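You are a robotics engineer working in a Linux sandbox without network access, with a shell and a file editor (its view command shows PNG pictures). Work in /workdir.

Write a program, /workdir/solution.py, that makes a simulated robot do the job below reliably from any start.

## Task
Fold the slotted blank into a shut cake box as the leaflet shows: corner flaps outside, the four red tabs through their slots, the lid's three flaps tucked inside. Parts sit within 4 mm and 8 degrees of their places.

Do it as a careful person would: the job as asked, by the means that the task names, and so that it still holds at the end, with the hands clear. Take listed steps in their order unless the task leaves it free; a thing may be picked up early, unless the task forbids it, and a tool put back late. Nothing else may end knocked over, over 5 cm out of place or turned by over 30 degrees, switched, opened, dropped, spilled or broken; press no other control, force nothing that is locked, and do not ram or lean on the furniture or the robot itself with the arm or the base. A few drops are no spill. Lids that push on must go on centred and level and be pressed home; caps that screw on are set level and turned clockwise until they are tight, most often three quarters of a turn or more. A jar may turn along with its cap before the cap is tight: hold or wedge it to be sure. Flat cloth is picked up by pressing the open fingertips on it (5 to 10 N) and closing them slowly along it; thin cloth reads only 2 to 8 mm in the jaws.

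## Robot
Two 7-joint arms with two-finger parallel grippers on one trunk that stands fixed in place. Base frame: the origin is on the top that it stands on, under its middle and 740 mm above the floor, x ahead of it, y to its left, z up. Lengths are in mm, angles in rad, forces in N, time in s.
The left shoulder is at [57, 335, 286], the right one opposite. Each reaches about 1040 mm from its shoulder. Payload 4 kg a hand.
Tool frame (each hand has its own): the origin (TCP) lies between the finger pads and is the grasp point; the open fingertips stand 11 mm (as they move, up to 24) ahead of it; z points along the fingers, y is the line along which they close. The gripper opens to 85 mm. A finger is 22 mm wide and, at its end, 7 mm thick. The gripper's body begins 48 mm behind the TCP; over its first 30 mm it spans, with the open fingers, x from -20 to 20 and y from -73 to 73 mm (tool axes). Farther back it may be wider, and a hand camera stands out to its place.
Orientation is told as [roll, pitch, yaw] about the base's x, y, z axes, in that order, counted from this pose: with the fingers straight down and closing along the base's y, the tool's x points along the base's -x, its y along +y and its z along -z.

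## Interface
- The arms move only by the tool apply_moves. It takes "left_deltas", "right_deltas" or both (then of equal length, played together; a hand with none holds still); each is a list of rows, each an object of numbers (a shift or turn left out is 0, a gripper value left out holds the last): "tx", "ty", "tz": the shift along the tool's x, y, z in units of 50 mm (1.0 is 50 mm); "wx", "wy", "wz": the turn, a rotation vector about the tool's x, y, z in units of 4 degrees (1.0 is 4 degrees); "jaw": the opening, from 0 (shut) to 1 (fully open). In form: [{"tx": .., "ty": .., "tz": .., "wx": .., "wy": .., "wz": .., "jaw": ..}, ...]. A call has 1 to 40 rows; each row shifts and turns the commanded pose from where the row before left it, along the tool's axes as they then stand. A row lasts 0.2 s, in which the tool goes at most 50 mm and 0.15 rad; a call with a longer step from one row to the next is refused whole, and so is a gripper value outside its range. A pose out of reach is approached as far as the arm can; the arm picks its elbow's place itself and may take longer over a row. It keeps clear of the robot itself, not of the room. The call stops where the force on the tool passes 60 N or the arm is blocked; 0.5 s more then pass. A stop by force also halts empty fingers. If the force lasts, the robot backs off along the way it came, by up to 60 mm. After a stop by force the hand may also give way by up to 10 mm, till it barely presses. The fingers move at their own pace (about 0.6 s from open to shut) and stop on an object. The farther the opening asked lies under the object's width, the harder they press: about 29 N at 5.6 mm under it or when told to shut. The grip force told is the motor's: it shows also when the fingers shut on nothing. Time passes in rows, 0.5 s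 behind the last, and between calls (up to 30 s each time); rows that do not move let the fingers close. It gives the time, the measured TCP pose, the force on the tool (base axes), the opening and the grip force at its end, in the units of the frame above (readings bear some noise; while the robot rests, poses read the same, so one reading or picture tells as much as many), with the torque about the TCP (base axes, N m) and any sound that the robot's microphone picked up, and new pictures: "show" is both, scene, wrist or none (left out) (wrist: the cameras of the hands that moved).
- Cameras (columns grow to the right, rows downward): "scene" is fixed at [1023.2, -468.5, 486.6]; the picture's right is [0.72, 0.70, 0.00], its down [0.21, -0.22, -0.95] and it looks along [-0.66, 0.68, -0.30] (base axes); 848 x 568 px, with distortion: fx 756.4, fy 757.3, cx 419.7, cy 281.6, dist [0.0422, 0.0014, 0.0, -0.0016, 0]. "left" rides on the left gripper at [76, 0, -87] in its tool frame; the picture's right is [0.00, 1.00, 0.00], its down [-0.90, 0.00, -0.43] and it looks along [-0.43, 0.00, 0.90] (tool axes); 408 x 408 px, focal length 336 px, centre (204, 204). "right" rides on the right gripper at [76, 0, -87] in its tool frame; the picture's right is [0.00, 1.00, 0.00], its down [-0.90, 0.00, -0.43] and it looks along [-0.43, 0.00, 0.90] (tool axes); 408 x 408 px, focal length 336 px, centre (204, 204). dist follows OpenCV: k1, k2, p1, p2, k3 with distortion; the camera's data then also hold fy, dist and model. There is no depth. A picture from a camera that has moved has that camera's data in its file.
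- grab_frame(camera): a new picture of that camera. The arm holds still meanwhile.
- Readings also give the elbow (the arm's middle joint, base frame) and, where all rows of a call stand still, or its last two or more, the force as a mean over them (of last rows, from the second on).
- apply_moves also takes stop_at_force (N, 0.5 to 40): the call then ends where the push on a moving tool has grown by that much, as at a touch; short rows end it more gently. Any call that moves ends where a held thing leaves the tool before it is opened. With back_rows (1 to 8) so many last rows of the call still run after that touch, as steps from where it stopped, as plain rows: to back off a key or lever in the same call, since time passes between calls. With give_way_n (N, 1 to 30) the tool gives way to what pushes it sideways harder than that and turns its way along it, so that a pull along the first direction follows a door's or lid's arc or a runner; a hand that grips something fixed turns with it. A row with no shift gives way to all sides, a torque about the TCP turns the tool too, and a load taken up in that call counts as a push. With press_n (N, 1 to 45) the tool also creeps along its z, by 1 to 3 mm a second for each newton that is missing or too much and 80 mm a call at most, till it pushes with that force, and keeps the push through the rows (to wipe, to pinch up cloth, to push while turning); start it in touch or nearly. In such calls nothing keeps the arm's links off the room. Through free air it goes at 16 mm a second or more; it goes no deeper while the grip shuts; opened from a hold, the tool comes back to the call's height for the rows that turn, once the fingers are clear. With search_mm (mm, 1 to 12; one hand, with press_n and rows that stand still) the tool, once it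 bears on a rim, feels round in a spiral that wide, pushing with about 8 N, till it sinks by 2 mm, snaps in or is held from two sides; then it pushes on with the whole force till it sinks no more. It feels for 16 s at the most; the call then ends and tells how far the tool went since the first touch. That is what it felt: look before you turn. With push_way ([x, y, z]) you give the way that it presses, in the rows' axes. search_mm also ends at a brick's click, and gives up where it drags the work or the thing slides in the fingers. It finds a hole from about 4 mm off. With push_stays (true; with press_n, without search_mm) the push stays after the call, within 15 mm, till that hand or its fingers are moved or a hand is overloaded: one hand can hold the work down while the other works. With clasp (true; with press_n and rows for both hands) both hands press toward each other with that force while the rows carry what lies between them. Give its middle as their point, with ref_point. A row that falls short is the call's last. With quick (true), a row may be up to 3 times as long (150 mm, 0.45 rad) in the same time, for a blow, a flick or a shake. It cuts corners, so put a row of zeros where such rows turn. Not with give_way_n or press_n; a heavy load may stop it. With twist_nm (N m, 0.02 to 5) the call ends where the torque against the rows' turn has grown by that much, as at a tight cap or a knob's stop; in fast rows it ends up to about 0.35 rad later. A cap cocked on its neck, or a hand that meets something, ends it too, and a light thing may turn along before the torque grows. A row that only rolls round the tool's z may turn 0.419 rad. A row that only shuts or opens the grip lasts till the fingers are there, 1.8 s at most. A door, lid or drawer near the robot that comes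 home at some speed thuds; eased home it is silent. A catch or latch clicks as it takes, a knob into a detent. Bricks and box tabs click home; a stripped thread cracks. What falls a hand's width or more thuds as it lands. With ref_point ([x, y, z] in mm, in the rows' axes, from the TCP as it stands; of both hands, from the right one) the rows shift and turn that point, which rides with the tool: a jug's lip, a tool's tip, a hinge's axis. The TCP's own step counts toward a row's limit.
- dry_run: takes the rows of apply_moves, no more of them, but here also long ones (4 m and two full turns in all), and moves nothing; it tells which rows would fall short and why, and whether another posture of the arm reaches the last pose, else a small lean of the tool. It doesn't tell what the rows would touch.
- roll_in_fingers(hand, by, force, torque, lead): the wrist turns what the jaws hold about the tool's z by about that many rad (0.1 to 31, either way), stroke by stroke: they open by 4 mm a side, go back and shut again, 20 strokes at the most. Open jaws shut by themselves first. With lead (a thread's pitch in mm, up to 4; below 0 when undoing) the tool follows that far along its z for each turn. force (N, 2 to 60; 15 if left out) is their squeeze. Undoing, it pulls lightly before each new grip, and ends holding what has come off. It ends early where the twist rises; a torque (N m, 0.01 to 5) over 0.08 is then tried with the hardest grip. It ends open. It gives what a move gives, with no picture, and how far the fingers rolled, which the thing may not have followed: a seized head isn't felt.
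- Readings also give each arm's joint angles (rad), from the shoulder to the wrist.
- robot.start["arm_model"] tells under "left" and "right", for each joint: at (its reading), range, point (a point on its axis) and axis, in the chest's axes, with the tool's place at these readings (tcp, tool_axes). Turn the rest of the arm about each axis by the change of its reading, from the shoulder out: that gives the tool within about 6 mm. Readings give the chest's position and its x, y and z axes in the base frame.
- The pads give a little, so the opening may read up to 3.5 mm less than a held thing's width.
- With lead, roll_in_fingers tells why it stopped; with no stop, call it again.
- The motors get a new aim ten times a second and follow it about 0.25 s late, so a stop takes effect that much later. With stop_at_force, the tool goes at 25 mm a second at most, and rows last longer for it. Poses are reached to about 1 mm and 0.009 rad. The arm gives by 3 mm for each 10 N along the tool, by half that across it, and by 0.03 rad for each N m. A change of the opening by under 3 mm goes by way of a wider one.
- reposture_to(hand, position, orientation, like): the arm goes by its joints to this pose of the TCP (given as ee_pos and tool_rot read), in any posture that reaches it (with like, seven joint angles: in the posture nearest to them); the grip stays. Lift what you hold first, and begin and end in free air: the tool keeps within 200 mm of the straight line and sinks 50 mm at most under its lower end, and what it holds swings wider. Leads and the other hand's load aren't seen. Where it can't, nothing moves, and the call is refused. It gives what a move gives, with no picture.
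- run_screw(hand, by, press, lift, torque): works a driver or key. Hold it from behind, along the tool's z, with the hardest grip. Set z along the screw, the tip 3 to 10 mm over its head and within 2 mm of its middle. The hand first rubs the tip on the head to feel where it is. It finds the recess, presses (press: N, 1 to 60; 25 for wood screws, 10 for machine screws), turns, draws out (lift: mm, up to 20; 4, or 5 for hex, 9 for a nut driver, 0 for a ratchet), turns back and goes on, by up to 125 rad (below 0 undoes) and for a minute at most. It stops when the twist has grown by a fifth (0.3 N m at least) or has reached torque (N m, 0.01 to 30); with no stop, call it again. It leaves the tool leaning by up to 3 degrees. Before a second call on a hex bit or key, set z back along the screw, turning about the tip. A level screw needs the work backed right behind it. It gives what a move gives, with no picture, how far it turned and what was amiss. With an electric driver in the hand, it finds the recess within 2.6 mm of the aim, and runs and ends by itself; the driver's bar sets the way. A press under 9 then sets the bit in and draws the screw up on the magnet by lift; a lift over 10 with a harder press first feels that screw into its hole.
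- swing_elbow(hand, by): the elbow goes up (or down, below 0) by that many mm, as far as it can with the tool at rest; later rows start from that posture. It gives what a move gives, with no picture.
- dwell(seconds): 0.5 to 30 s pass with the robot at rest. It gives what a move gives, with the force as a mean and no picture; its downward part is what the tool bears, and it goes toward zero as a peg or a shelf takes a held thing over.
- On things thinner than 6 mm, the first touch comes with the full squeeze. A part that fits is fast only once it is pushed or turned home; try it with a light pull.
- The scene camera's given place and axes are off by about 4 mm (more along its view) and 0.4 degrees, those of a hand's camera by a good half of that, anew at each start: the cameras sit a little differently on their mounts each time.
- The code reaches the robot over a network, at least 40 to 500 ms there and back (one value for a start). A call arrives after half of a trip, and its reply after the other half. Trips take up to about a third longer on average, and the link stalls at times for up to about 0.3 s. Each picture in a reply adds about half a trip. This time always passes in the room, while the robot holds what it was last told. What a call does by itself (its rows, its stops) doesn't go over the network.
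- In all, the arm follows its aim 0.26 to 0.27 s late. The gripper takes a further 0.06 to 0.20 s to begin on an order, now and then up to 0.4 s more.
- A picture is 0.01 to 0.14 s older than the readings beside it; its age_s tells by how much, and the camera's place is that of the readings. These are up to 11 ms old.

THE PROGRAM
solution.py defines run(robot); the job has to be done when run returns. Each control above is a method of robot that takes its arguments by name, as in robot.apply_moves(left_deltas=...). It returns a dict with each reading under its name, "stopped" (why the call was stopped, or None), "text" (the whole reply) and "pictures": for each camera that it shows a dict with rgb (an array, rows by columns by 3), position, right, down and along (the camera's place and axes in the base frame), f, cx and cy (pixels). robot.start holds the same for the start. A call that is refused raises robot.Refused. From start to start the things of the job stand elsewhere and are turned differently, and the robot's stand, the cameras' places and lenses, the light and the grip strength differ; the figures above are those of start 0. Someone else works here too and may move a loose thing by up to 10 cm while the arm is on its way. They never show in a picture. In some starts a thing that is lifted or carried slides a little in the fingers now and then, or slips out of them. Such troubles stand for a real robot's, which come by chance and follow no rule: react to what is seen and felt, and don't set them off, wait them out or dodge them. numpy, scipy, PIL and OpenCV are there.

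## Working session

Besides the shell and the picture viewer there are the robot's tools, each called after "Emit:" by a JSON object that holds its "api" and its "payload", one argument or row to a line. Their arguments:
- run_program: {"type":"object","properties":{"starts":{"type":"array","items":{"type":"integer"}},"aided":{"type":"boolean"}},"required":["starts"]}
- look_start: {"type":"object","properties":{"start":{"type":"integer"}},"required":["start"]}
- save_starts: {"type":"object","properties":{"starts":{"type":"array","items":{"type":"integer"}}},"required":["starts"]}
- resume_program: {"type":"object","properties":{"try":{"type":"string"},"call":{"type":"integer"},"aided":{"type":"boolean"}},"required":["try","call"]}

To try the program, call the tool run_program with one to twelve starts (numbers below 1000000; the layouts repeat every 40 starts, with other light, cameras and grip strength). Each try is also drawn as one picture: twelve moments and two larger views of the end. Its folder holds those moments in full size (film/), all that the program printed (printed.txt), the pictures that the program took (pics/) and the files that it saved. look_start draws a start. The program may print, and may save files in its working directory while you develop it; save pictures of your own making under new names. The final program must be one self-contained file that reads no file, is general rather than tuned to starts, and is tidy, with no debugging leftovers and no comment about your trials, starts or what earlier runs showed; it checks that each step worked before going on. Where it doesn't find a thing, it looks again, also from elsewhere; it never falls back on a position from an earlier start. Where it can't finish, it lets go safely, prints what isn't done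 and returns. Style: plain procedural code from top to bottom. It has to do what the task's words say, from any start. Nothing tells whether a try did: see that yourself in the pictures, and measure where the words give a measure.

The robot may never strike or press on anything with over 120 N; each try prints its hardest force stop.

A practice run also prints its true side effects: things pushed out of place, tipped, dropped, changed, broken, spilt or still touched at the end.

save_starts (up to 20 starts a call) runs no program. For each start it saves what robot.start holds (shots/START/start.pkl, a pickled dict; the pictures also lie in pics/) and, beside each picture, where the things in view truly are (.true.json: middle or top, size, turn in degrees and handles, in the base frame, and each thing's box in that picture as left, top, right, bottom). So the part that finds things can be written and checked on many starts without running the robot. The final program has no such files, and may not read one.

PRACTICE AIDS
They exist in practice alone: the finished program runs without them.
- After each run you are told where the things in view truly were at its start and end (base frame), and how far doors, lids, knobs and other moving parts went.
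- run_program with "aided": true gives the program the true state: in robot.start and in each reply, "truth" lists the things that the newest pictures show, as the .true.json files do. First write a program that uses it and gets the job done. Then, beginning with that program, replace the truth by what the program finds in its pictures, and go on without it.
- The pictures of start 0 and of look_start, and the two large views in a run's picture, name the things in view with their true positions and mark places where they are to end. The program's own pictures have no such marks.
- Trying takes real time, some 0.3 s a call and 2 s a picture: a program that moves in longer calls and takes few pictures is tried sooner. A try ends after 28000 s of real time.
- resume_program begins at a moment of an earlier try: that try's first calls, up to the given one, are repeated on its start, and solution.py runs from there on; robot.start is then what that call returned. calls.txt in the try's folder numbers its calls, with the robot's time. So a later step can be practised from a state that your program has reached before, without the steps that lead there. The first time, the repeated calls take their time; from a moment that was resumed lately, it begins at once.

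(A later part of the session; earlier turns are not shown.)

View /workdir/work/v.png

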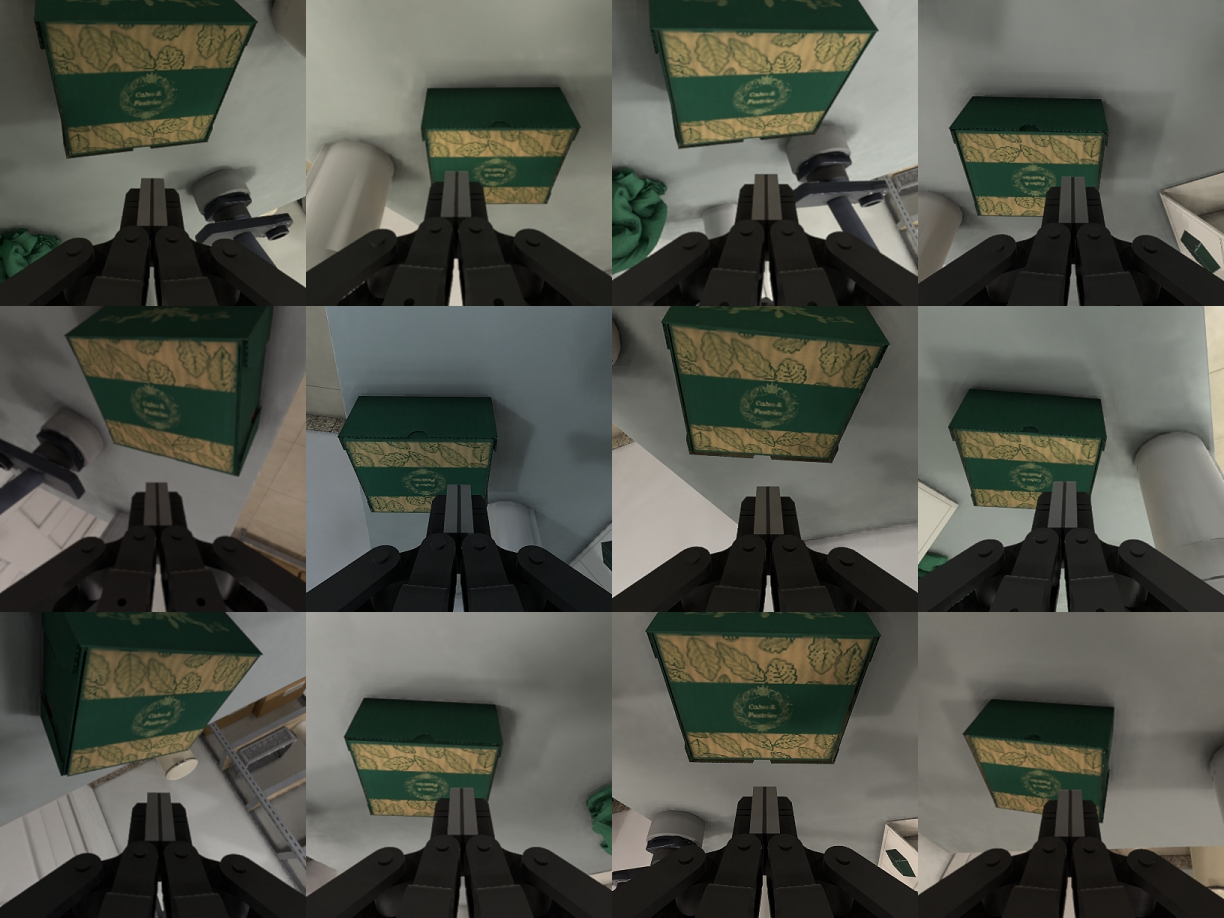

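View /workdir/runs/053_start1007/film.png

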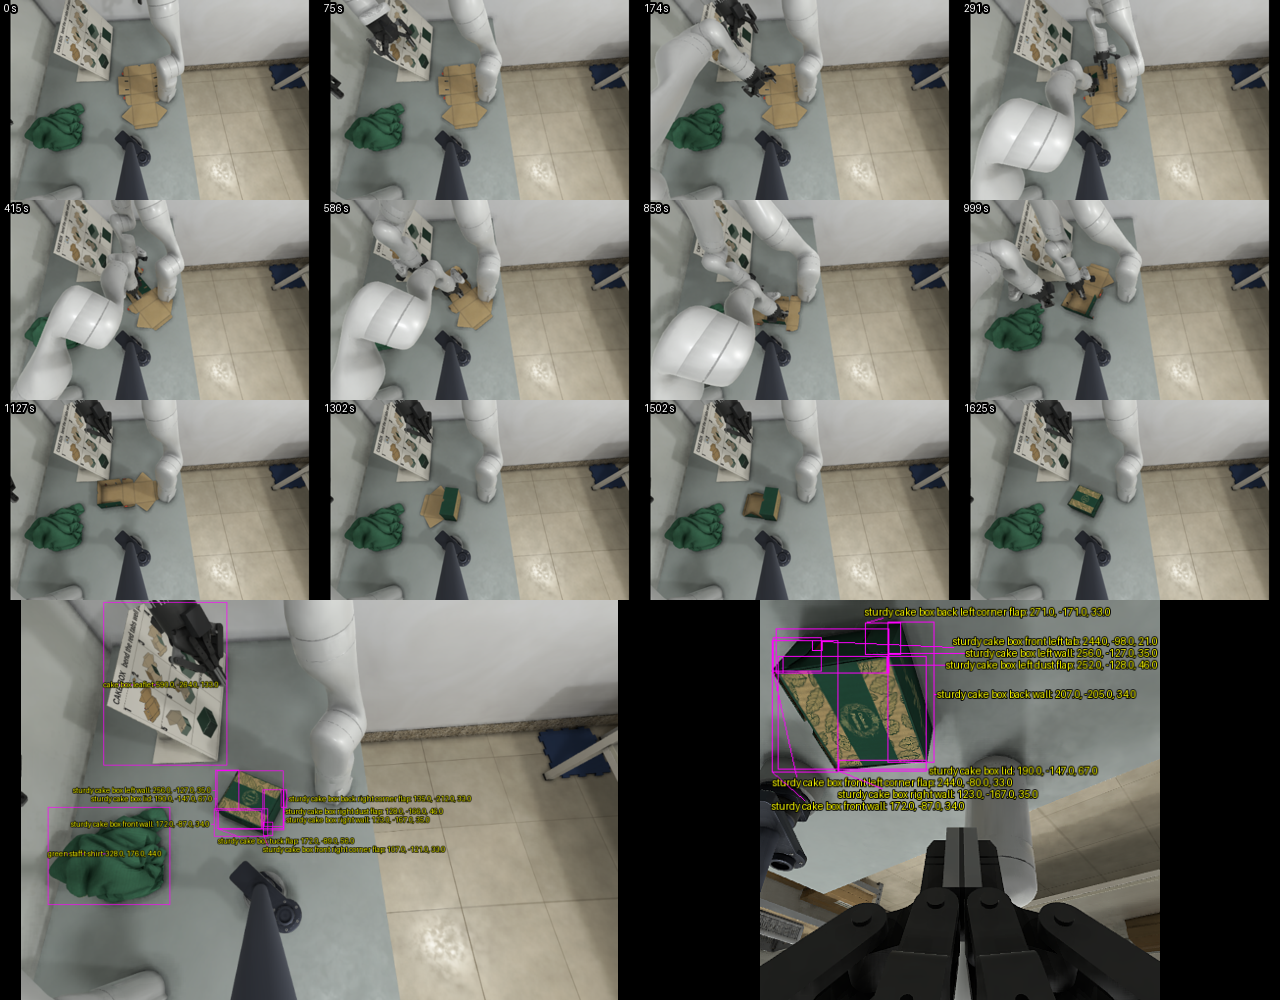

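Emit:
{"api": "run_program", "payload": {
  "starts": [1012,1013,1014,1015,1016,1017]
}}

```text
start 1012: the program ran to its end; ended at 1354 s after 395 calls; force stops 0; side effects: none; picture: runs/054_start1012/film.png
truly, at the start (base frame, mm): sturdy cake box middle [183.0, -23.0, 1.0], turned 36.0 degrees; cake box leaflet middle [452.0, -226.0, 133.0], turned -94.0 degrees; green staff t-shirt middle [607.0, 143.0, 44.0], its own corners (two of the hem, then the upper outer ends) [[513.0, 134.0, 4.0], [617.0, 161.0, 2.0], [526.0, 14.0, 12.0], [538.0, 202.0, 1.0]], the middle of its top edge [717.0, 110.0, 5.0], 12% lying open; sturdy cake box right wall middle [266.0, 37.0, 9.0], turned to 14.0 degrees (shut 90.0, open 0.0); sturdy cake box front right corner flap middle [305.0, -48.0, 10.0], turned to 10.0 degrees (shut 90.0, open 0.0); sturdy cake box front right tab middle [314.0, -25.0, 12.0], turned to 16.0 degrees (shut 84.0, open 0.0); sturdy cake box back right tab middle [221.0, 104.0, 8.0], turned to 16.0 degrees (shut 84.0, open 0.0); sturdy cake box front wall middle [237.0, -98.0, 8.0], turned to 12.0 degrees (shut 90.0, open 0.0); sturdy cake box back right corner flap middle [197.0, 103.0, 3.0], turned to 10.0 degrees (shut 90.0, open 0.0); sturdy cake box front left corner flap middle [168.0, -147.0, 10.0], turned to 10.0 degrees (shut 90.0, open 0.0); sturdy cake box front left tab middle [143.0, -148.0, 12.0], turned to 16.0 degrees (shut 84.0, open 0.0); sturdy cake box right dust flap middle [143.0, 181.0, 6.0], turned to 14.0 degrees (shut 90.0, open 0.0); sturdy cake box back wall middle [128.0, 54.0, 1.0], turned to -0.0 degrees (shut 90.0, open 0.0)
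truly, at the end (base frame, mm): sturdy cake box middle [256.0, 214.0, 1.0], turned -33.0 degrees; sturdy cake box lid middle [256.0, 214.0, 66.0], turned to 91.6 degrees (shut 90.0, open 0.0); cake box leaflet middle [452.0, -226.0, 133.0], turned -94.0 degrees; sturdy cake box back wall middle [289.0, 264.0, 34.0], turned to 90.5 degrees (shut 90.0, open 0.0); sturdy cake box back right corner flap middle [341.0, 213.0, 33.0], turned to 89.6 degrees (shut 90.0, open 0.0); sturdy cake box right wall middle [313.0, 176.0, 35.0], turned to 90.3 degrees (shut 90.0, open 0.0); sturdy cake box left dust flap middle [203.0, 250.0, 45.0], turned to 95.1 degrees (shut 90.0, open 0.0); sturdy cake box back left corner flap middle [222.0, 292.0, 33.0], turned to 89.4 degrees (shut 90.0, open 0.0); sturdy cake box left wall middle [199.0, 251.0, 35.0], turned to 90.9 degrees (shut 90.0, open 0.0); sturdy cake box front right corner flap middle [289.0, 135.0, 33.0], turned to 88.4 degrees (shut 90.0, open 0.0); sturdy cake box front wall middle [222.0, 163.0, 34.0], turned to 89.8 degrees (shut 90.0, open 0.0); sturdy cake box front left corner flap middle [171.0, 214.0, 33.0], turned to 88.8 degrees (shut 90.0, open 0.0); green staff t-shirt middle [607.0, 143.0, 44.0], its own corners (two of the hem, then the upper outer ends) [[513.0, 134.0, 4.0], [617.0, 161.0, 2.0], [526.0, 14.0, 12.0], [538.0, 202.0, 1.0]], the middle of its top edge [717.0, 110.0, 5.0], 12% lying open
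truly, parts that move: sturdy cake box right wall turns from 90 (shut) to 0 (open) degrees: 14 at the start, 14 to 163.1 on the way, 90.3 at the end; sturdy cake box front right corner flap turns from 90 (shut) to 0 (open) degrees: 10 at the start, -0.7 to 90.8 on the way, 88.4 at the end; sturdy cake box front right tab turns from 84 (shut) to 0 (open) degrees: 16 at the start, 16 to 172 on the way, 90 at the end; sturdy cake box back right tab turns from 84 (shut) to 0 (open) degrees: 16 at the start, 16 to 171.3 on the way, 87.7 at the end; sturdy cake box front wall turns from 90 (shut) to 0 (open) degrees: 12 at the start, 4.9 to 90.5 on the way, 89.8 at the end; sturdy cake box back right corner flap turns from 90 (shut) to 0 (open) degrees: 10 at the start, 6.8 to 96.9 on the way, 89.6 at the end; sturdy cake box front left corner flap turns from 90 (shut) to 0 (open) degrees: 10 at the start, -0.3 to 91 on the way, 88.8 at the end; sturdy cake box front left tab turns from 84 (shut) to 0 (open) degrees: 16 at the start, 16 to 172 on the way, 89.3 at the end
The box is folded and shut.

start 1013: the program ran to its end; ended at 1419 s after 442 calls; force stops 0; side effects: none; picture: runs/054_start1013/film.png
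truly, at the start (base frame, mm): sturdy cake box middle [133.0, -26.0, 1.0], turned 79.0 degrees; sturdy cake box front right corner flap middle [240.0, 38.0, 10.0], turned to 10.0 degrees (shut 90.0, open 0.0); sturdy cake box front wall middle [224.0, -45.0, 8.0], turned to 12.0 degrees (shut 90.0, open 0.0); sturdy cake box right wall middle [153.0, 74.0, 9.0], turned to 14.0 degrees (shut 90.0, open 0.0); sturdy cake box front left corner flap middle [206.0, -128.0, 10.0], turned to 10.0 degrees (shut 90.0, open 0.0); sturdy cake box front left tab middle [189.0, -145.0, 12.0], turned to 16.0 degrees (shut 84.0, open 0.0)
truly, at the end (base frame, mm): sturdy cake box middle [181.0, -136.0, 1.0], turned -133.0 degrees; sturdy cake box back wall middle [225.0, -178.0, 34.0], turned to 90.5 degrees (shut 90.0, open 0.0); sturdy cake box lid middle [181.0, -136.0, 66.0], turned to 91.4 degrees (shut 90.0, open 0.0); sturdy cake box back left corner flap middle [264.0, -116.0, 33.0], turned to 89.5 degrees (shut 90.0, open 0.0); sturdy cake box back right corner flap middle [166.0, -220.0, 33.0], turned to 89.2 degrees (shut 90.0, open 0.0); sturdy cake box left dust flap middle [227.0, -89.0, 45.0], turned to 92.8 degrees (shut 90.0, open 0.0); sturdy cake box right dust flap middle [137.0, -184.0, 45.0], turned to 94.0 degrees (shut 90.0, open 0.0); sturdy cake box back left tab middle [248.0, -109.0, 20.0], turned to 86.5 degrees (shut 84.0, open 0.0); sturdy cake box left wall middle [229.0, -86.0, 35.0], turned to 89.9 degrees (shut 90.0, open 0.0); sturdy cake box right wall middle [134.0, -186.0, 35.0], turned to 89.9 degrees (shut 90.0, open 0.0); sturdy cake box tuck flap middle [138.0, -95.0, 54.0], turned to 88.0 degrees (shut 90.0, open 0.0); sturdy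 cake box front left corner flap middle [196.0, -52.0, 33.0], turned to 90.5 degrees (shut 90.0, open 0.0); sturdy cake box front right corner flap middle [98.0, -155.0, 33.0], turned to 90.5 degrees (shut 90.0, open 0.0); sturdy cake box front wall middle [137.0, -94.0, 34.0], turned to 89.8 degrees (shut 90.0, open 0.0)
truly, parts that move: sturdy cake box front right corner flap turns from 90 (shut) to 0 (open) degrees: 10 at the start, -0.8 to 90.8 on the way, 90.5 at the end; sturdy cake box front wall turns from 90 (shut) to 0 (open) degrees: 12 at the start, 9.5 to 90.5 on the way, 89.8 at the end; sturdy cake box right wall turns from 90 (shut) to 0 (open) degrees: 14 at the start, 14 to 160.1 on the way, 89.9 at the end; sturdy cake box front left corner flap turns from 90 (shut) to 0 (open) degrees: 10 at the start, -0.5 to 90.7 on the way, 90.5 at the end; sturdy cake box front left tab turns from 84 (shut) to 0 (open) degrees: 16 at the start, 16 to 172 on the way, 88.7 at the end; sturdy cake box back right tab turns from 84 (shut) to 0 (open) degrees: 16 at the start, 16 to 172 on the way, 86.9 at the end; sturdy cake box left wall turns from 90 (shut) to 0 (open) degrees: 14 at the start, 14 to 162.4 on the way, 89.9 at the end; sturdy cake box front right tab turns from 84 (shut) to 0 (open) degrees: 16 at the start, 16 to 172 on the way, 88.5 at the end
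The box is folded and shut.

start 1014: the program ran to its end; ended at 1687 s after 525 calls; force stops 0; side effects: none; picture: runs/054_start1014/film.png
truly, at the start (base frame, mm): sturdy cake box middle [53.0, 130.0, 1.0], turned 175.0 degrees; sturdy cake box left wall middle [155.0, 121.0, 9.0], turned to 14.0 degrees (shut 90.0, open 0.0); sturdy cake box back left tab middle [151.0, 40.0, 8.0], turned to 16.0 degrees (shut 84.0, open 0.0); sturdy cake box front left tab middle [165.0, 198.0, 12.0], turned to 16.0 degrees (shut 84.0, open 0.0); sturdy cake box back left corner flap middle [129.0, 29.0, 3.0], turned to 10.0 degrees (shut 90.0, open 0.0); sturdy cake box front left corner flap middle [146.0, 214.0, 10.0], turned to 10.0 degrees (shut 90.0, open 0.0); sturdy cake box left dust flap middle [122.0, -65.0, 6.0], turned to 14.0 degrees (shut 90.0, open 0.0)
truly, at the end (base frame, mm): sturdy cake box middle [106.0, 153.0, 1.0], turned -6.0 degrees; sturdy cake box back right corner flap middle [182.0, 191.0, 33.0], turned to 89.0 degrees (shut 90.0, open 0.0); sturdy cake box right dust flap middle [170.0, 146.0, 47.0], turned to 94.5 degrees (shut 90.0, open 0.0); sturdy cake box right wall middle [174.0, 145.0, 35.0], turned to 90.2 degrees (shut 90.0, open 0.0); sturdy cake box lid middle [106.0, 153.0, 68.0], turned to 89.6 degrees (shut 90.0, open 0.0); sturdy cake box back wall middle [113.0, 213.0, 34.0], turned to 90.5 degrees (shut 90.0, open 0.0); sturdy cake box front right corner flap middle [171.0, 98.0, 33.0], turned to 90.6 degrees (shut 90.0, open 0.0); sturdy cake box front right tab middle [167.0, 115.0, 20.0], turned to 88.8 degrees (shut 84.0, open 0.0); sturdy cake box tuck flap middle [99.0, 94.0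, 58.0], turned to 90.0 degrees (shut 90.0, open 0.0); sturdy cake box front wall middle [99.0, 92.0, 34.0], turned to 89.8 degrees (shut 90.0, open 0.0); sturdy cake box left wall middle [38.0, 161.0, 35.0], turned to 90.4 degrees (shut 90.0, open 0.0)
truly, parts that move: sturdy cake box left wall turns from 90 (shut) to 0 (open) degrees: 14 at the start, 14 to 163.1 on the way, 90.4 at the end; sturdy cake box back left tab turns from 84 (shut) to 0 (open) degrees: 16 at the start, 16 to 171.2 on the way, 86.9 at the end; sturdy cake box front left tab turns from 84 (shut) to 0 (open) degrees: 16 at the start, 16 to 172 on the way, 88.7 at the end; sturdy cake box back left corner flap turns from 90 (shut) to 0 (open) degrees: 10 at the start, 7.1 to 92.8 on the way, 89.4 at the end; sturdy cake box front left corner flap turns from 90 (shut) to 0 (open) degrees: 10 at the start, -1 to 90.8 on the way, 88.4 at the end; sturdy cake box left dust flap turns from 90 (shut) to 0 (open) degrees: 14 at the start, 14 to 159.9 on the way, 93.3 at the end; sturdy cake box front wall turns from 90 (shut) to 0 (open) degrees: 12 at the start, 7.4 to 90.5 on the way, 89.8 at the end; sturdy cake box back wall turns from 90 (shut) to 0 (open) degrees: -0 at the start, -0.3 to 90.6 on the way, 90.5 at the end
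The box is folded and shut.

start 1015: the program ran to its end; ended at 1492 s after 447 calls; force stops 0; side effects: none; picture: runs/054_start1015/film.png
truly, at the start (base frame, mm): sturdy cake box middle [94.0, 179.0, 1.0], turned 60.0 degrees; sturdy cake box front wall middle [175.0, 132.0, 8.0], turned to 12.0 degrees (shut 90.0, open 0.0); sturdy cake box front right corner flap middle [216.0, 206.0, 10.0], turned to 10.0 degrees (shut 90.0, open 0.0); sturdy cake box front left corner flap middle [131.0, 59.0, 10.0], turned to 10.0 degrees (shut 90.0, open 0.0); sturdy cake box front right tab middle [215.0, 231.0, 12.0], turned to 16.0 degrees (shut 84.0, open 0.0); sturdy cake box front left tab middle [109.0, 48.0, 12.0], turned to 16.0 degrees (shut 84.0, open 0.0); sturdy cake box right wall middle [146.0, 267.0, 9.0], turned to 14.0 degrees (shut 90.0, open 0.0); sturdy cake box left wall middle [43.0, 91.0, 9.0], turned to 14.0 degrees (shut 90.0, open 0.0)
truly, at the end (base frame, mm): sturdy cake box back wall middle [183.0, 153.0, 34.0], turned to 90.5 degrees (shut 90.0, open 0.0); sturdy cake box back right corner flap middle [230.0, 97.0, 33.0], turned to 89.3 degrees (shut 90.0, open 0.0); sturdy cake box lid middle [145.0, 106.0, 68.0], turned to 89.7 degrees (shut 90.0, open 0.0); sturdy cake box right dust flap middle [195.0, 65.0, 47.0], turned to 94.9 degrees (shut 90.0, open 0.0); sturdy cake box right wall middle [198.0, 62.0, 35.0], turned to 90.0 degrees (shut 90.0, open 0.0); sturdy cake box left wall middle [91.0, 149.0, 35.0], turned to 90.0 degrees (shut 90.0, open 0.0); sturdy cake box front right corner flap middle [170.0, 24.0, 33.0], turned to 88.9 degrees (shut 90.0, open 0.0); sturdy cake box front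 wall middle [106.0, 58.0, 34.0], turned to 88.8 degrees (shut 90.0, open 0.0)
truly, parts that move: sturdy cake box front wall turns from 90 (shut) to 0 (open) degrees: 12 at the start, 8.1 to 90.5 on the way, 88.8 at the end; sturdy cake box front right corner flap turns from 90 (shut) to 0 (open) degrees: 10 at the start, -1.1 to 90.8 on the way, 88.9 at the end; sturdy cake box front left corner flap turns from 90 (shut) to 0 (open) degrees: 10 at the start, 0.1 to 90.8 on the way, 89 at the end; sturdy cake box front right tab turns from 84 (shut) to 0 (open) degrees: 16 at the start, 16 to 172 on the way, 89.5 at the end; sturdy cake box front left tab turns from 84 (shut) to 0 (open) degrees: 16 at the start, 16 to 172 on the way, 88.7 at the end; sturdy cake box right wall turns from 90 (shut) to 0 (open) degrees: 14 at the start, 13.9 to 163.6 on the way, 90 at the end; sturdy cake box left wall turns from 90 (shut) to 0 (open) degrees: 14 at the start, 13.9 to 161.5 on the way, 90 at the end; sturdy cake box back right corner flap turns from 90 (shut) to 0 (open) degrees: 10 at the start, 7.5 to 97.3 on the way, 89.3 at the end
The box is folded and shut.

start 1016: the program ran to its end; ended at 1445 s after 394 calls; force stops 0; side effects: none; picture: runs/054_start1016/film.png
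truly, at the start (base frame, mm): sturdy cake box middle [155.0, 163.0, 1.0], turned -6.0 degrees; sturdy cake box front right tab middle [251.0, 73.0, 12.0], turned to 16.0 degrees (shut 84.0, open 0.0); sturdy cake box front right corner flap middle [229.0, 62.0, 10.0], turned to 10.0 degrees (shut 90.0, open 0.0); sturdy cake box right wall middle [257.0, 151.0, 9.0], turned to 14.0 degrees (shut 90.0, open 0.0); sturdy cake box back right tab middle [269.0, 231.0, 8.0], turned to 16.0 degrees (shut 84.0, open 0.0); sturdy cake box front wall middle [145.0, 70.0, 8.0], turned to 12.0 degrees (shut 90.0, open 0.0); sturdy cake box back right corner flap middle [250.0, 246.0, 3.0], turned to 10.0 degrees (shut 90.0, open 0.0); sturdy cake box right dust flap middle [263.0, 340.0, 6.0], turned to 14.0 degrees (shut 90.0, open 0.0); sturdy cake box tuck flap middle [184.0, 419.0, 4.0], turned to 16.0 degrees (shut 90.0, open 0.0); sturdy cake box lid middle [176.0, 350.0, 1.0], turned to -0.0 degrees (shut 90.0, open 0.0); sturdy cake box back wall middle [166.0, 257.0, 1.0], turned to -0.0 degrees (shut 90.0, open 0.0); sturdy cake box front left corner flap middle [61.0, 81.0, 10.0], turned to 10.0 degrees (shut 90.0, open 0.0)
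truly, at the end (base frame, mm): sturdy cake box middle [207.0, 218.0, 1.0], turned 123.0 degrees; sturdy cake box tuck flap middle [257.0, 250.0, 59.0], turned to 90.6 degrees (shut 90.0, open 0.0); sturdy cake box lid middle [207.0, 218.0, 68.0], turned to 89.0 degrees (shut 90.0, open 0.0); sturdy cake box front wall middle [258.0, 251.0, 34.0], turned to 89.8 degrees (shut 90.0, open 0.0); sturdy cake box front left corner flap middle [285.0, 184.0, 33.0], turned to 90.3 degrees (shut 90.0, open 0.0); sturdy cake box left dust flap middle [242.0, 164.0, 47.0], turned to 95.0 degrees (shut 90.0, open 0.0); sturdy cake box left wall middle [245.0, 160.0, 35.0], turned to 89.7 degrees (shut 90.0, open 0.0); sturdy cake box front right corner flap middle [208.0, 303.0, 33.0], turned to 88.3 degrees (shut 90.0, open 0.0); sturdy cake box right wall middle [170.0, 276.0, 35.0], turned to 89.9 degrees (shut 90.0, open 0.0); sturdy cake box back left corner flap middle [207.0, 133.0, 33.0], turned to 89.6 degrees (shut 90.0, open 0.0); sturdy cake box back wall middle [156.0, 185.0, 34.0], turned to 90.5 degrees (shut 90.0, open 0.0)
truly, parts that move: sturdy cake box front right tab turns from 84 (shut) to 0 (open) degrees: 16 at the start, 16 to 172 on the way, 90 at the end; sturdy cake box front right corner flap turns from 90 (shut) to 0 (open) degrees: 10 at the start, -1.1 to 90.5 on the way, 88.3 at the end; sturdy cake box right wall turns from 90 (shut) to 0 (open) degrees: 14 at the start, 14 to 162.9 on the way, 89.9 at the end; sturdy cake box back right tab turns from 84 (shut) to 0 (open) degrees: 16 at the start, 16 to 172 on the way, 88.8 at the end; sturdy cake box front wall turns from 90 (shut) to 0 (open) degrees: 12 at the start, 6.9 to 90.5 on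 the way, 89.8 at the end; sturdy cake box back right corner flap turns from 90 (shut) to 0 (open) degrees: 10 at the start, 1.4 to 93.7 on the way, 89.2 at the end; sturdy cake box right dust flap turns from 90 (shut) to 0 (open) degrees: 14 at the start, 14 to 163.1 on the way, 95.5 at the end; sturdy cake box tuck flap turns from 90 (shut) to 0 (open) degrees: 16 at the start, 16 to 152.5 on the way, 90.6 at the end
Snag: the right hand was stopped: stopped in row 3 (right hand): the held thing left the tool; the commanded pose is now the measured one
The box is folded and shut.

start 1017: the program ran to its end; ended at 1399 s after 442 calls; force stops 0; side effects: none; picture: runs/054_start1017/film.png
truly, at the start (base frame, mm): sturdy cake box middle [211.0, 84.0, 1.0], turned 121.0 degrees; cake box leaflet middle [477.0, -160.0, 133.0], turned -86.0 degrees; sturdy cake box front left tab middle [333.0, 35.0, 12.0], turned to 16.0 degrees (shut 84.0, open 0.0); sturdy cake box front left corner flap middle [334.0, 60.0, 10.0], turned to 10.0 degrees (shut 90.0, open 0.0); sturdy cake box left wall middle [264.0, -3.0, 9.0], turned to 14.0 degrees (shut 90.0, open 0.0); sturdy cake box back left tab middle [197.0, -48.0, 8.0], turned to 16.0 degrees (shut 84.0, open 0.0); sturdy cake box front wall middle [291.0, 133.0, 8.0], turned to 12.0 degrees (shut 90.0, open 0.0); green staff t-shirt middle [607.0, 243.0, 44.0], its own corners (two of the hem, then the upper outer ends) [[513.0, 234.0, 4.0], [617.0, 261.0, 2.0], [526.0, 114.0, 12.0], [538.0, 302.0, 1.0]], the middle of its top edge [717.0, 210.0, 5.0], 12% lying open; sturdy cake box back left corner flap middle [175.0, -37.0, 3.0], turned to 10.0 degrees (shut 90.0, open 0.0);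 sturdy cake box back wall middle [130.0, 35.0, 1.0], turned to -0.0 degrees (shut 90.0, open 0.0); sturdy cake box left dust flap middle [95.0, -88.0, 6.0], turned to 14.0 degrees (shut 90.0, open 0.0); sturdy cake box right wall middle [158.0, 172.0, 9.0], turned to 14.0 degrees (shut 90.0, open 0.0); sturdy cake box back right corner flap middle [87.0, 108.0, 3.0], turned to 10.0 degrees (shut 90.0, open 0.0)
truly, at the end (base frame, mm): sturdy cake box lid middle [285.0, 253.0, 66.0], turned to 91.2 degrees (shut 90.0, open 0.0); sturdy cake box tuck flap middle [295.0, 312.0, 54.0], turned to 87.9 degrees (shut 90.0, open 0.0); sturdy cake box left wall middle [353.0, 241.0, 35.0], turned to 90.4 degrees (shut 90.0, open 0.0); sturdy cake box front left corner flap middle [364.0, 287.0, 33.0], turned to 88.6 degrees (shut 90.0, open 0.0); sturdy cake box front wall middle [296.0, 314.0, 34.0], turned to 89.6 degrees (shut 90.0, open 0.0); cake box leaflet middle [477.0, -160.0, 133.0], turned -86.0 degrees; sturdy cake box right wall middle [217.0, 265.0, 35.0], turned to 89.9 degrees (shut 90.0, open 0.0); sturdy cake box front right corner flap middle [223.0, 312.0, 33.0], turned to 88.2 degrees (shut 90.0, open 0.0); green staff t-shirt middle [607.0, 243.0, 44.0], its own corners (two of the hem, then the upper outer ends) [[513.0, 234.0, 4.0], [617.0, 261.0, 2.0], [526.0, 114.0, 12.0], [538.0, 302.0, 1.0]], the middle of its top edge [717.0, 210.0, 5.0], 12% lying open
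truly, parts that move: sturdy cake box front left tab turns from 84 (shut) to 0 (open) degrees: 16 at the start, 16 to 172 on the way, 88.9 at the end; sturdy cake box front left corner flap turns from 90 (shut) to 0 (open) degrees: 10 at the start, -1.2 to 90.8 on the way, 88.6 at the end; sturdy cake box left wall turns from 90 (shut) to 0 (open) degrees: 14 at the start, 14 to 162.5 on the way, 90.4 at the end; sturdy cake box back left tab turns from 84 (shut) to 0 (open) degrees: 16 at the start, 16 to 172 on the way, 87.9 at the end; sturdy cake box front wall turns from 90 (shut) to 0 (open) degrees: 12 at the start, 8.2 to 90.5 on the way, 89.6 at the end; sturdy cake box back left corner flap turns from 90 (shut) to 0 (open) degrees: 10 at the start, 3 to 92.5 on the way, 89 at the end; sturdy cake box back wall turns from 90 (shut) to 0 (open) degrees: -0 at the start, -0.1 to 90.6 on the way, 90.5 at the end; sturdy cake box left dust flap turns from 90 (shut) to 0 (open) degrees: 14 at the start, 14 to 161.2 on the way, 96 at the end
The box is folded and shut.
```

```bash
cd /workdir/runs; cmp ../solution.py ../work/solution_053.py && echo same; python - <<'E'
import cv2,numpy as np,glob
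ims=[]
for d in sorted(glob.glob('054_start*')):
    f=sorted(glob.glob(d+'/pics/*.png'),key=lambda n:int(n.split('/')[-1].split('_')[0]))
    hand=[n for n in f if 'scene' not in n][-2:]
    ims+=[cv2.resize(cv2.imread(n),(306,306),interpolation=cv2.INTER_AREA) for n in hand]
cv2.imwrite('../work/v.png',np.vstack([np.hstack(ims[i:i+4]) for i in (0,4,8)]))
E
cat 053_*/printed.txt 054_*/printed.txt | grep -c Snag; cat 054_start1016/printed.txt
```

```text
same
1
Snag: the right hand was stopped: stopped in row 3 (right hand): the held thing left the tool; the commanded pose is now the measured one
The box is folded and shut.
```

View /workdir/work/v.png

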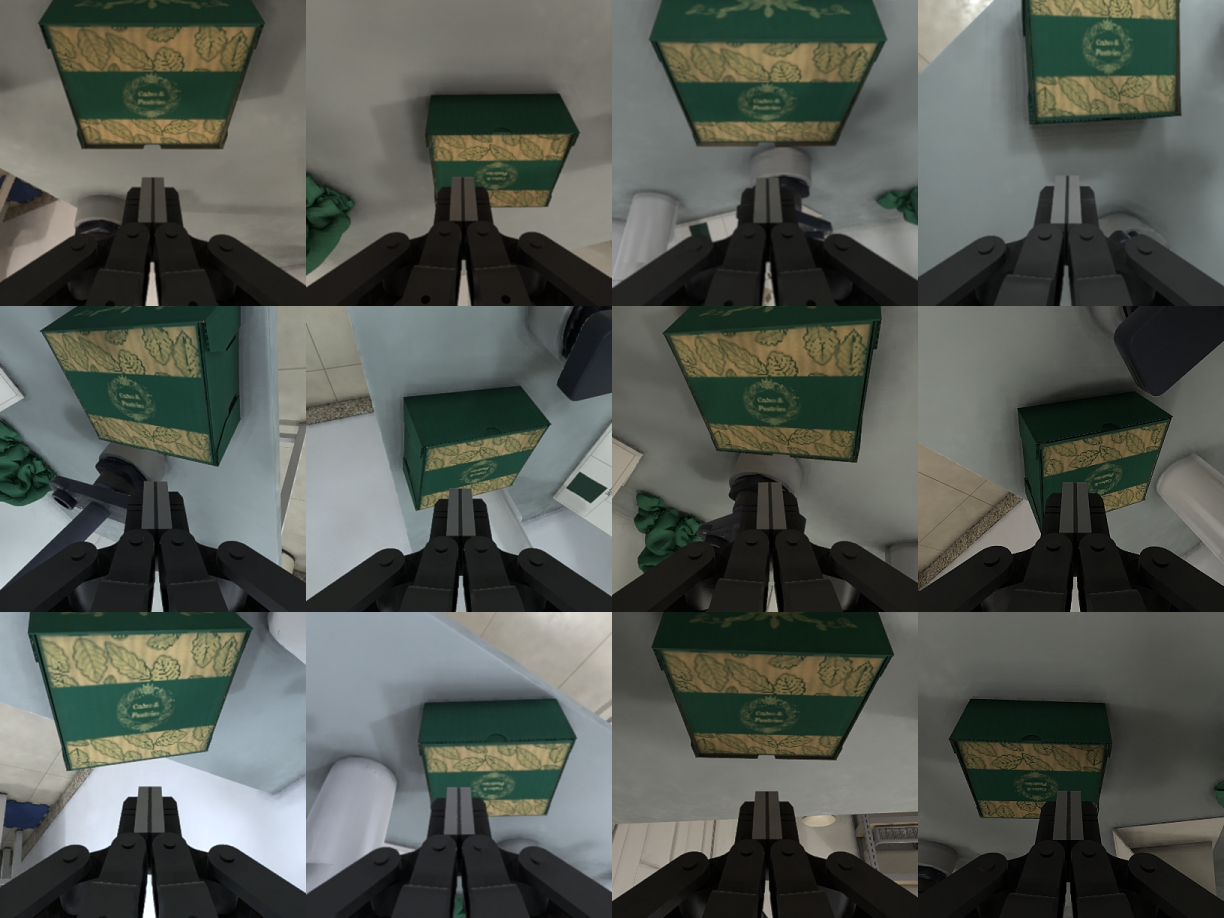

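View /workdir/runs/054_start1016/film.png

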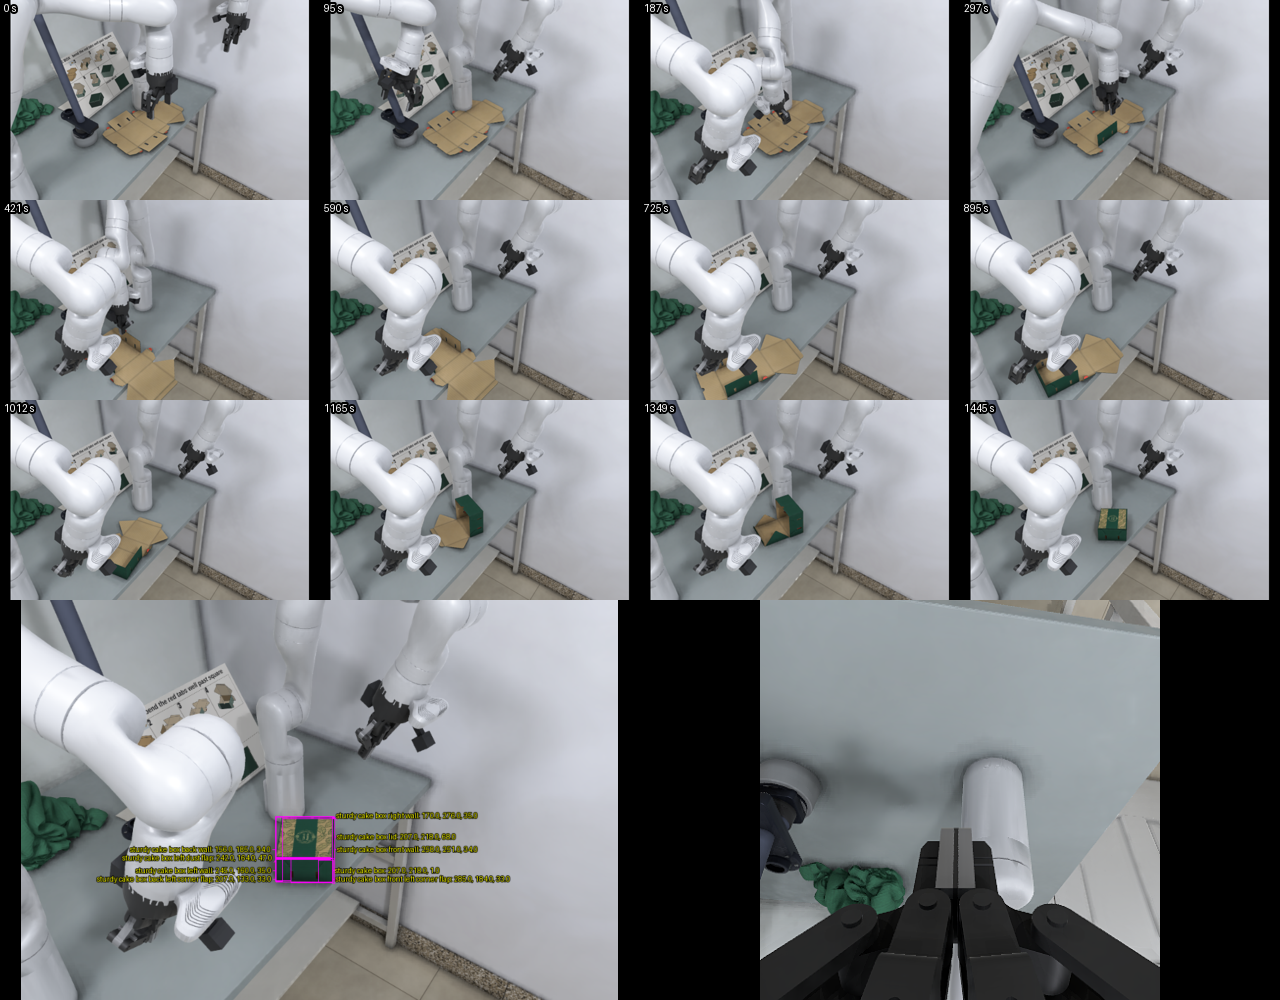

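Emit:
{"api": "run_program", "payload": {
  "starts": [1203,1205]
}}

```text
start 1203: the program ran to its end; ended at 1709 s after 570 calls; force stops 0; side effects: none; picture: runs/055_start1203/film.png
truly, at the start (base frame, mm): sturdy cake box middle [231.0, -322.0, 1.0], turned -139.0 degrees; green staff t-shirt middle [328.0, 176.0, 44.0], its own corners (two of the hem, then the upper outer ends) [[268.0, 104.0, 4.0], [322.0, 197.0, 2.0], [363.0, 28.0, 12.0], [237.0, 170.0, 1.0]], the middle of its top edge [429.0, 232.0, 5.0], 12% lying open; sturdy cake box tuck flap middle [401.0, -515.0, 4.0], turned to 16.0 degrees (shut 90.0, open 0.0); sturdy cake box lid middle [355.0, -463.0, 1.0], turned to -0.0 degrees (shut 90.0, open 0.0); sturdy cake box left dust flap middle [421.0, -406.0, 6.0], turned to 14.0 degrees (shut 90.0, open 0.0); sturdy cake box right dust flap middle [290.0, -521.0, 6.0], turned to 14.0 degrees (shut 90.0, open 0.0); sturdy cake box back wall middle [293.0, -393.0, 1.0], turned to -0.0 degrees (shut 90.0, open 0.0); sturdy cake box back left corner flap middle [356.0, -336.0, 3.0], turned to 10.0 degrees (shut 90.0, open 0.0); sturdy cake box back right corner flap middle [229.0, -448.0, 3.0], turned to 10.0 degrees (shut 90.0, open 0.0); cake box leaflet middle [501.0, -217.0, 133.0], turned -54.0 degrees; sturdy cake box left wall middle [308.0, -254.0, 9.0], turned to 14.0 degrees (shut 90.0, open 0.0); sturdy cake box right wall middle [154.0, -390.0, 9.0], turned to 14.0 degrees (shut 90.0, open 0.0)
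truly, at the end (base frame, mm): green staff t-shirt middle [328.0, 176.0, 44.0], its own corners (two of the hem, then the upper outer ends) [[268.0, 104.0, 4.0], [322.0, 197.0, 2.0], [363.0, 28.0, 12.0], [237.0, 170.0, 1.0]], the middle of its top edge [429.0, 232.0, 5.0], 12% lying open; sturdy cake box tuck flap middle [252.0, -370.0, 57.0], turned to 89.8 degrees (shut 90.0, open 0.0); cake box leaflet middle [501.0, -217.0, 133.0], turned -54.0 degrees; sturdy cake box front wall middle [253.0, -369.0, 34.0], turned to 89.8 degrees (shut 90.0, open 0.0); sturdy cake box lid middle [210.0, -413.0, 67.0], turned to 89.8 degrees (shut 90.0, open 0.0); sturdy cake box front right corner flap middle [192.0, -329.0, 33.0], turned to 88.3 degrees (shut 90.0, open 0.0); sturdy cake box front left corner flap middle [294.0, -430.0, 33.0], turned to 87.8 degrees (shut 90.0, open 0.0); sturdy cake box right dust flap middle [164.0, -368.0, 47.0], turned to 95.4 degrees (shut 90.0, open 0.0); sturdy cake box right wall middle [161.0, -364.0, 35.0], turned to 89.9 degrees (shut 90.0, open 0.0); sturdy cake box left wall middle [259.0, -461.0, 35.0], turned to 90.1 degrees (shut 90.0, open 0.0); sturdy cake box back right tab middle [142.0, -388.0, 20.0], turned to 85.2 degrees (shut 84.0, open 0.0); sturdy cake box back right corner flap middle [127.0, -396.0, 33.0], turned to 88.9 degrees (shut 90.0, open 0.0); sturdy cake box back wall middle [168.0, -456.0, 34.0], turned to 90.5 degrees (shut 90.0, open 0.0)
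truly, parts that move: sturdy cake box tuck flap turns from 90 (shut) to 0 (open) degrees: 16 at the start, 16 to 152.3 on the way, 89.8 at the end; sturdy cake box lid turns from 90 (shut) to 0 (open) degrees: -0 at the start, -0.2 to 89.8 on the way, 89.8 at the end; sturdy cake box left dust flap turns from 90 (shut) to 0 (open) degrees: 14 at the start, 14 to 161.1 on the way, 94.3 at the end; sturdy cake box right dust flap turns from 90 (shut) to 0 (open) degrees: 14 at the start, 14 to 163.2 on the way, 95.4 at the end; sturdy cake box back wall turns from 90 (shut) to 0 (open) degrees: -0 at the start, -0.9 to 90.6 on the way, 90.5 at the end; sturdy cake box back left corner flap turns from 90 (shut) to 0 (open) degrees: 10 at the start, 4.9 to 94.6 on the way, 89.2 at the end; sturdy cake box back right corner flap turns from 90 (shut) to 0 (open) degrees: 10 at the start, 7.5 to 97.3 on the way, 88.9 at the end; sturdy cake box left wall turns from 90 (shut) to 0 (open) degrees: 14 at the start, 13.9 to 162.1 on the way, 90.1 at the end
The box is folded and shut.

start 1205: the program ran to its end; ended at 1262 s after 406 calls; force stops 0; side effects: none; picture: runs/055_start1205/film.png
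truly, at the start (base frame, mm): sturdy cake box middle [218.0, 10.0, 1.0], turned 172.0 degrees; cake box leaflet middle [478.0, -235.0, 133.0], turned -83.0 degrees; sturdy cake box back left tab middle [312.0, -84.0, 8.0], turned to 16.0 degrees (shut 84.0, open 0.0); sturdy cake box back left corner flap middle [289.0, -94.0, 3.0], turned to 10.0 degrees (shut 90.0, open 0.0); sturdy cake box left dust flap middle [278.0, -188.0, 6.0], turned to 14.0 degrees (shut 90.0, open 0.0); sturdy cake box left wall middle [319.0, -4.0, 9.0], turned to 14.0 degrees (shut 90.0, open 0.0); sturdy cake box front left tab middle [333.0, 73.0, 12.0], turned to 16.0 degrees (shut 84.0, open 0.0); green staff t-shirt middle [607.0, 243.0, 44.0], its own corners (two of the hem, then the upper outer ends) [[513.0, 234.0, 4.0], [617.0, 261.0, 2.0], [526.0, 114.0, 12.0], [538.0, 302.0, 1.0]], the middle of its top edge [717.0, 210.0, 5.0], 12% lying open; sturdy cake box front left corner flap middle [315.0, 90.0, 10.0], turned to 10.0 degrees (shut 90.0, open 0.0); sturdy cake box front wall middle [231.0, 103.0, 8.0], turned to 12.0 degrees (shut 90.0, open 0.0); sturdy cake box back wall middle [205.0, -84.0, 1.0], turned to -0.0 degrees (shut 90.0, open 0.0); sturdy cake box lid middle [192.0, -176.0, 1.0], turned to -0.0 degrees (shut 90.0, open 0.0); sturdy cake box tuck flap middle [183.0, -245.0, 4.0], turned to 16.0 degrees (shut 90.0, open 0.0); sturdy cake box front right corner flap middle [147.0, 113.0, 10.0], turned to 10.0 degrees (shut 90.0, open 0.0); sturdy cake box back right corner flap middle [121.0, -71.0, 3.0], turned to 10.0 degrees (shut 90.0, open 0.0); sturdy cake box front right tab middle [124.0, 102.0, 12.0], turned to 16.0 degrees (shut 84.0, open 0.0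)
truly, at the end (base frame, mm): sturdy cake box middle [212.0, 111.0, 1.0], turned -42.0 degrees; cake box leaflet middle [478.0, -235.0, 133.0], turned -83.0 degrees; sturdy cake box back wall middle [253.0, 156.0, 34.0], turned to 90.5 degrees (shut 90.0, open 0.0); sturdy cake box lid middle [212.0, 112.0, 65.0], turned to 91.9 degrees (shut 90.0, open 0.0); sturdy cake box back left corner flap middle [191.0, 194.0, 33.0], turned to 89.4 degrees (shut 90.0, open 0.0); sturdy cake box back right corner flap middle [296.0, 98.0, 33.0], turned to 89.7 degrees (shut 90.0, open 0.0); sturdy cake box left dust flap middle [165.0, 156.0, 44.0], turned to 94.1 degrees (shut 90.0, open 0.0); sturdy cake box back left tab middle [184.0, 178.0, 20.0], turned to 86.9 degrees (shut 84.0, open 0.0); sturdy cake box left wall middle [161.0, 158.0, 35.0], turned to 90.0 degrees (shut 90.0, open 0.0); sturdy cake box right wall middle [263.0, 65.0, 35.0], turned to 90.3 degrees (shut 90.0, open 0.0); sturdy cake box tuck flap middle [172.0, 67.0, 53.0], turned to 86.3 degrees (shut 90.0, open 0.0); sturdy cake box front left corner flap middle [127.0, 124.0, 33.0], turned to 88.9 degrees (shut 90.0, open 0.0); sturdy cake box front wall middle [171.0, 66.0, 34.0], turned to 89.3 degrees (shut 90.0, open 0.0); sturdy cake box front right corner flap middle [233.0, 28.0, 33.0], turned to 88.7 degrees (shut 90.0, open 0.0); green staff t-shirt middle [607.0, 243.0, 44.0], its own corners (two of the hem, then the upper outer ends) [[513.0, 234.0, 4.0], [617.0, 261.0, 2.0], [526.0, 114.0, 12.0], [538.0, 302.0, 1.0]], the middle of its top edge [717.0, 210.0, 5.0], 12% lying open
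truly, parts that move: sturdy cake box back left tab turns from 84 (shut) to 0 (open) degrees: 16 at the start, 16 to 171.1 on the way, 86.9 at the end; sturdy cake box back left corner flap turns from 90 (shut) to 0 (open) degrees: 10 at the start, 7.2 to 93.4 on the way, 89.4 at the end; sturdy cake box left dust flap turns from 90 (shut) to 0 (open) degrees: 14 at the start, 14 to 161 on the way, 94.1 at the end; sturdy cake box left wall turns from 90 (shut) to 0 (open) degrees: 14 at the start, 14 to 162.7 on the way, 90 at the end; sturdy cake box front left tab turns from 84 (shut) to 0 (open) degrees: 16 at the start, 16 to 172 on the way, 89.3 at the end; sturdy cake box front left corner flap turns from 90 (shut) to 0 (open) degrees: 10 at the start, -1 to 90.8 on the way, 88.9 at the end; sturdy cake box front wall turns from 90 (shut) to 0 (open) degrees: 12 at the start, 4.2 to 90.5 on the way, 89.3 at the end; sturdy cake box back wall turns from 90 (shut) to 0 (open) degrees: -0 at the start, -0 to 90.6 on the way, 90.5 at the end
The box is folded and shut.
```

```bash
cd /workdir/runs; cmp ../solution.py ../work/solution_053.py && echo same; grep -niE "trial|practice|earlier run|debug|TODO|open\(|pickle|truth|start [0-9]" ../solution.py | head; head -24 ../solution.py; python - <<'E'
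import cv2,numpy as np,glob
ims=[]
for d in sorted(glob.glob('055_start*')):
    f=sorted(glob.glob(d+'/pics/*.png'),key=lambda n:int(n.split('/')[-1].split('_')[0]))
    hand=[n for n in f if 'scene' not in n][-2:]
    ims+=[cv2.resize(cv2.imread(n),(306,306),interpolation=cv2.INTER_AREA) for n in hand]
cv2.imwrite('../work/v.png',np.hstack(ims))
E
```

```text
same
"""Folds the slotted blank into a shut cake box, following the leaflet.

Lengths are in mm and card angles in degrees. Poses are 4 x 4 matrices. The blank's own
frame lies on the table under the middle of its base, x to the right and y toward the lid.
"""
import contextlib
import itertools

import cv2
import numpy as np
from scipy import ndimage
from scipy.spatial import cKDTree
from scipy.spatial.transform import Rotation

X, Y, Z = np.eye(3)
HANDS = ('left', 'right')
OTHER = {'left': 'right', 'right': 'left'}
SIDES = {'left': -1, 'right': 1}
SIDE_WALLS = ['left wall', 'right wall']
FRONT_FLAPS = ['front left corner flap', 'front right corner flap']
BACK_FLAPS = ['back left corner flap', 'back right corner flap']


# ---------------------------------------------------------------- geometry
```

View /workdir/work/v.png

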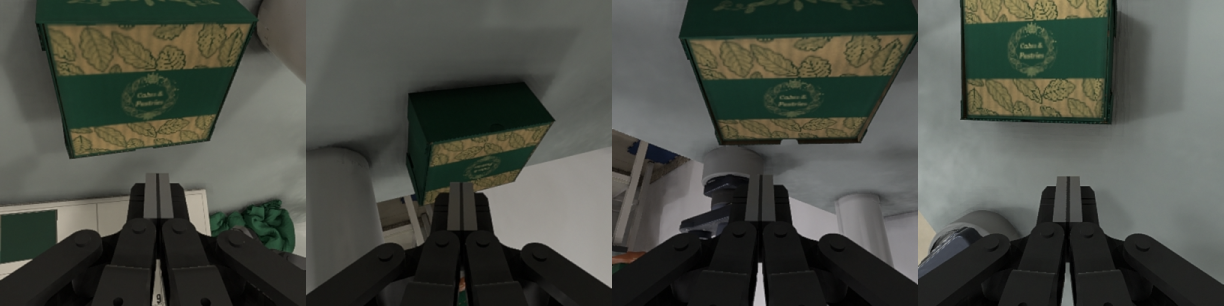

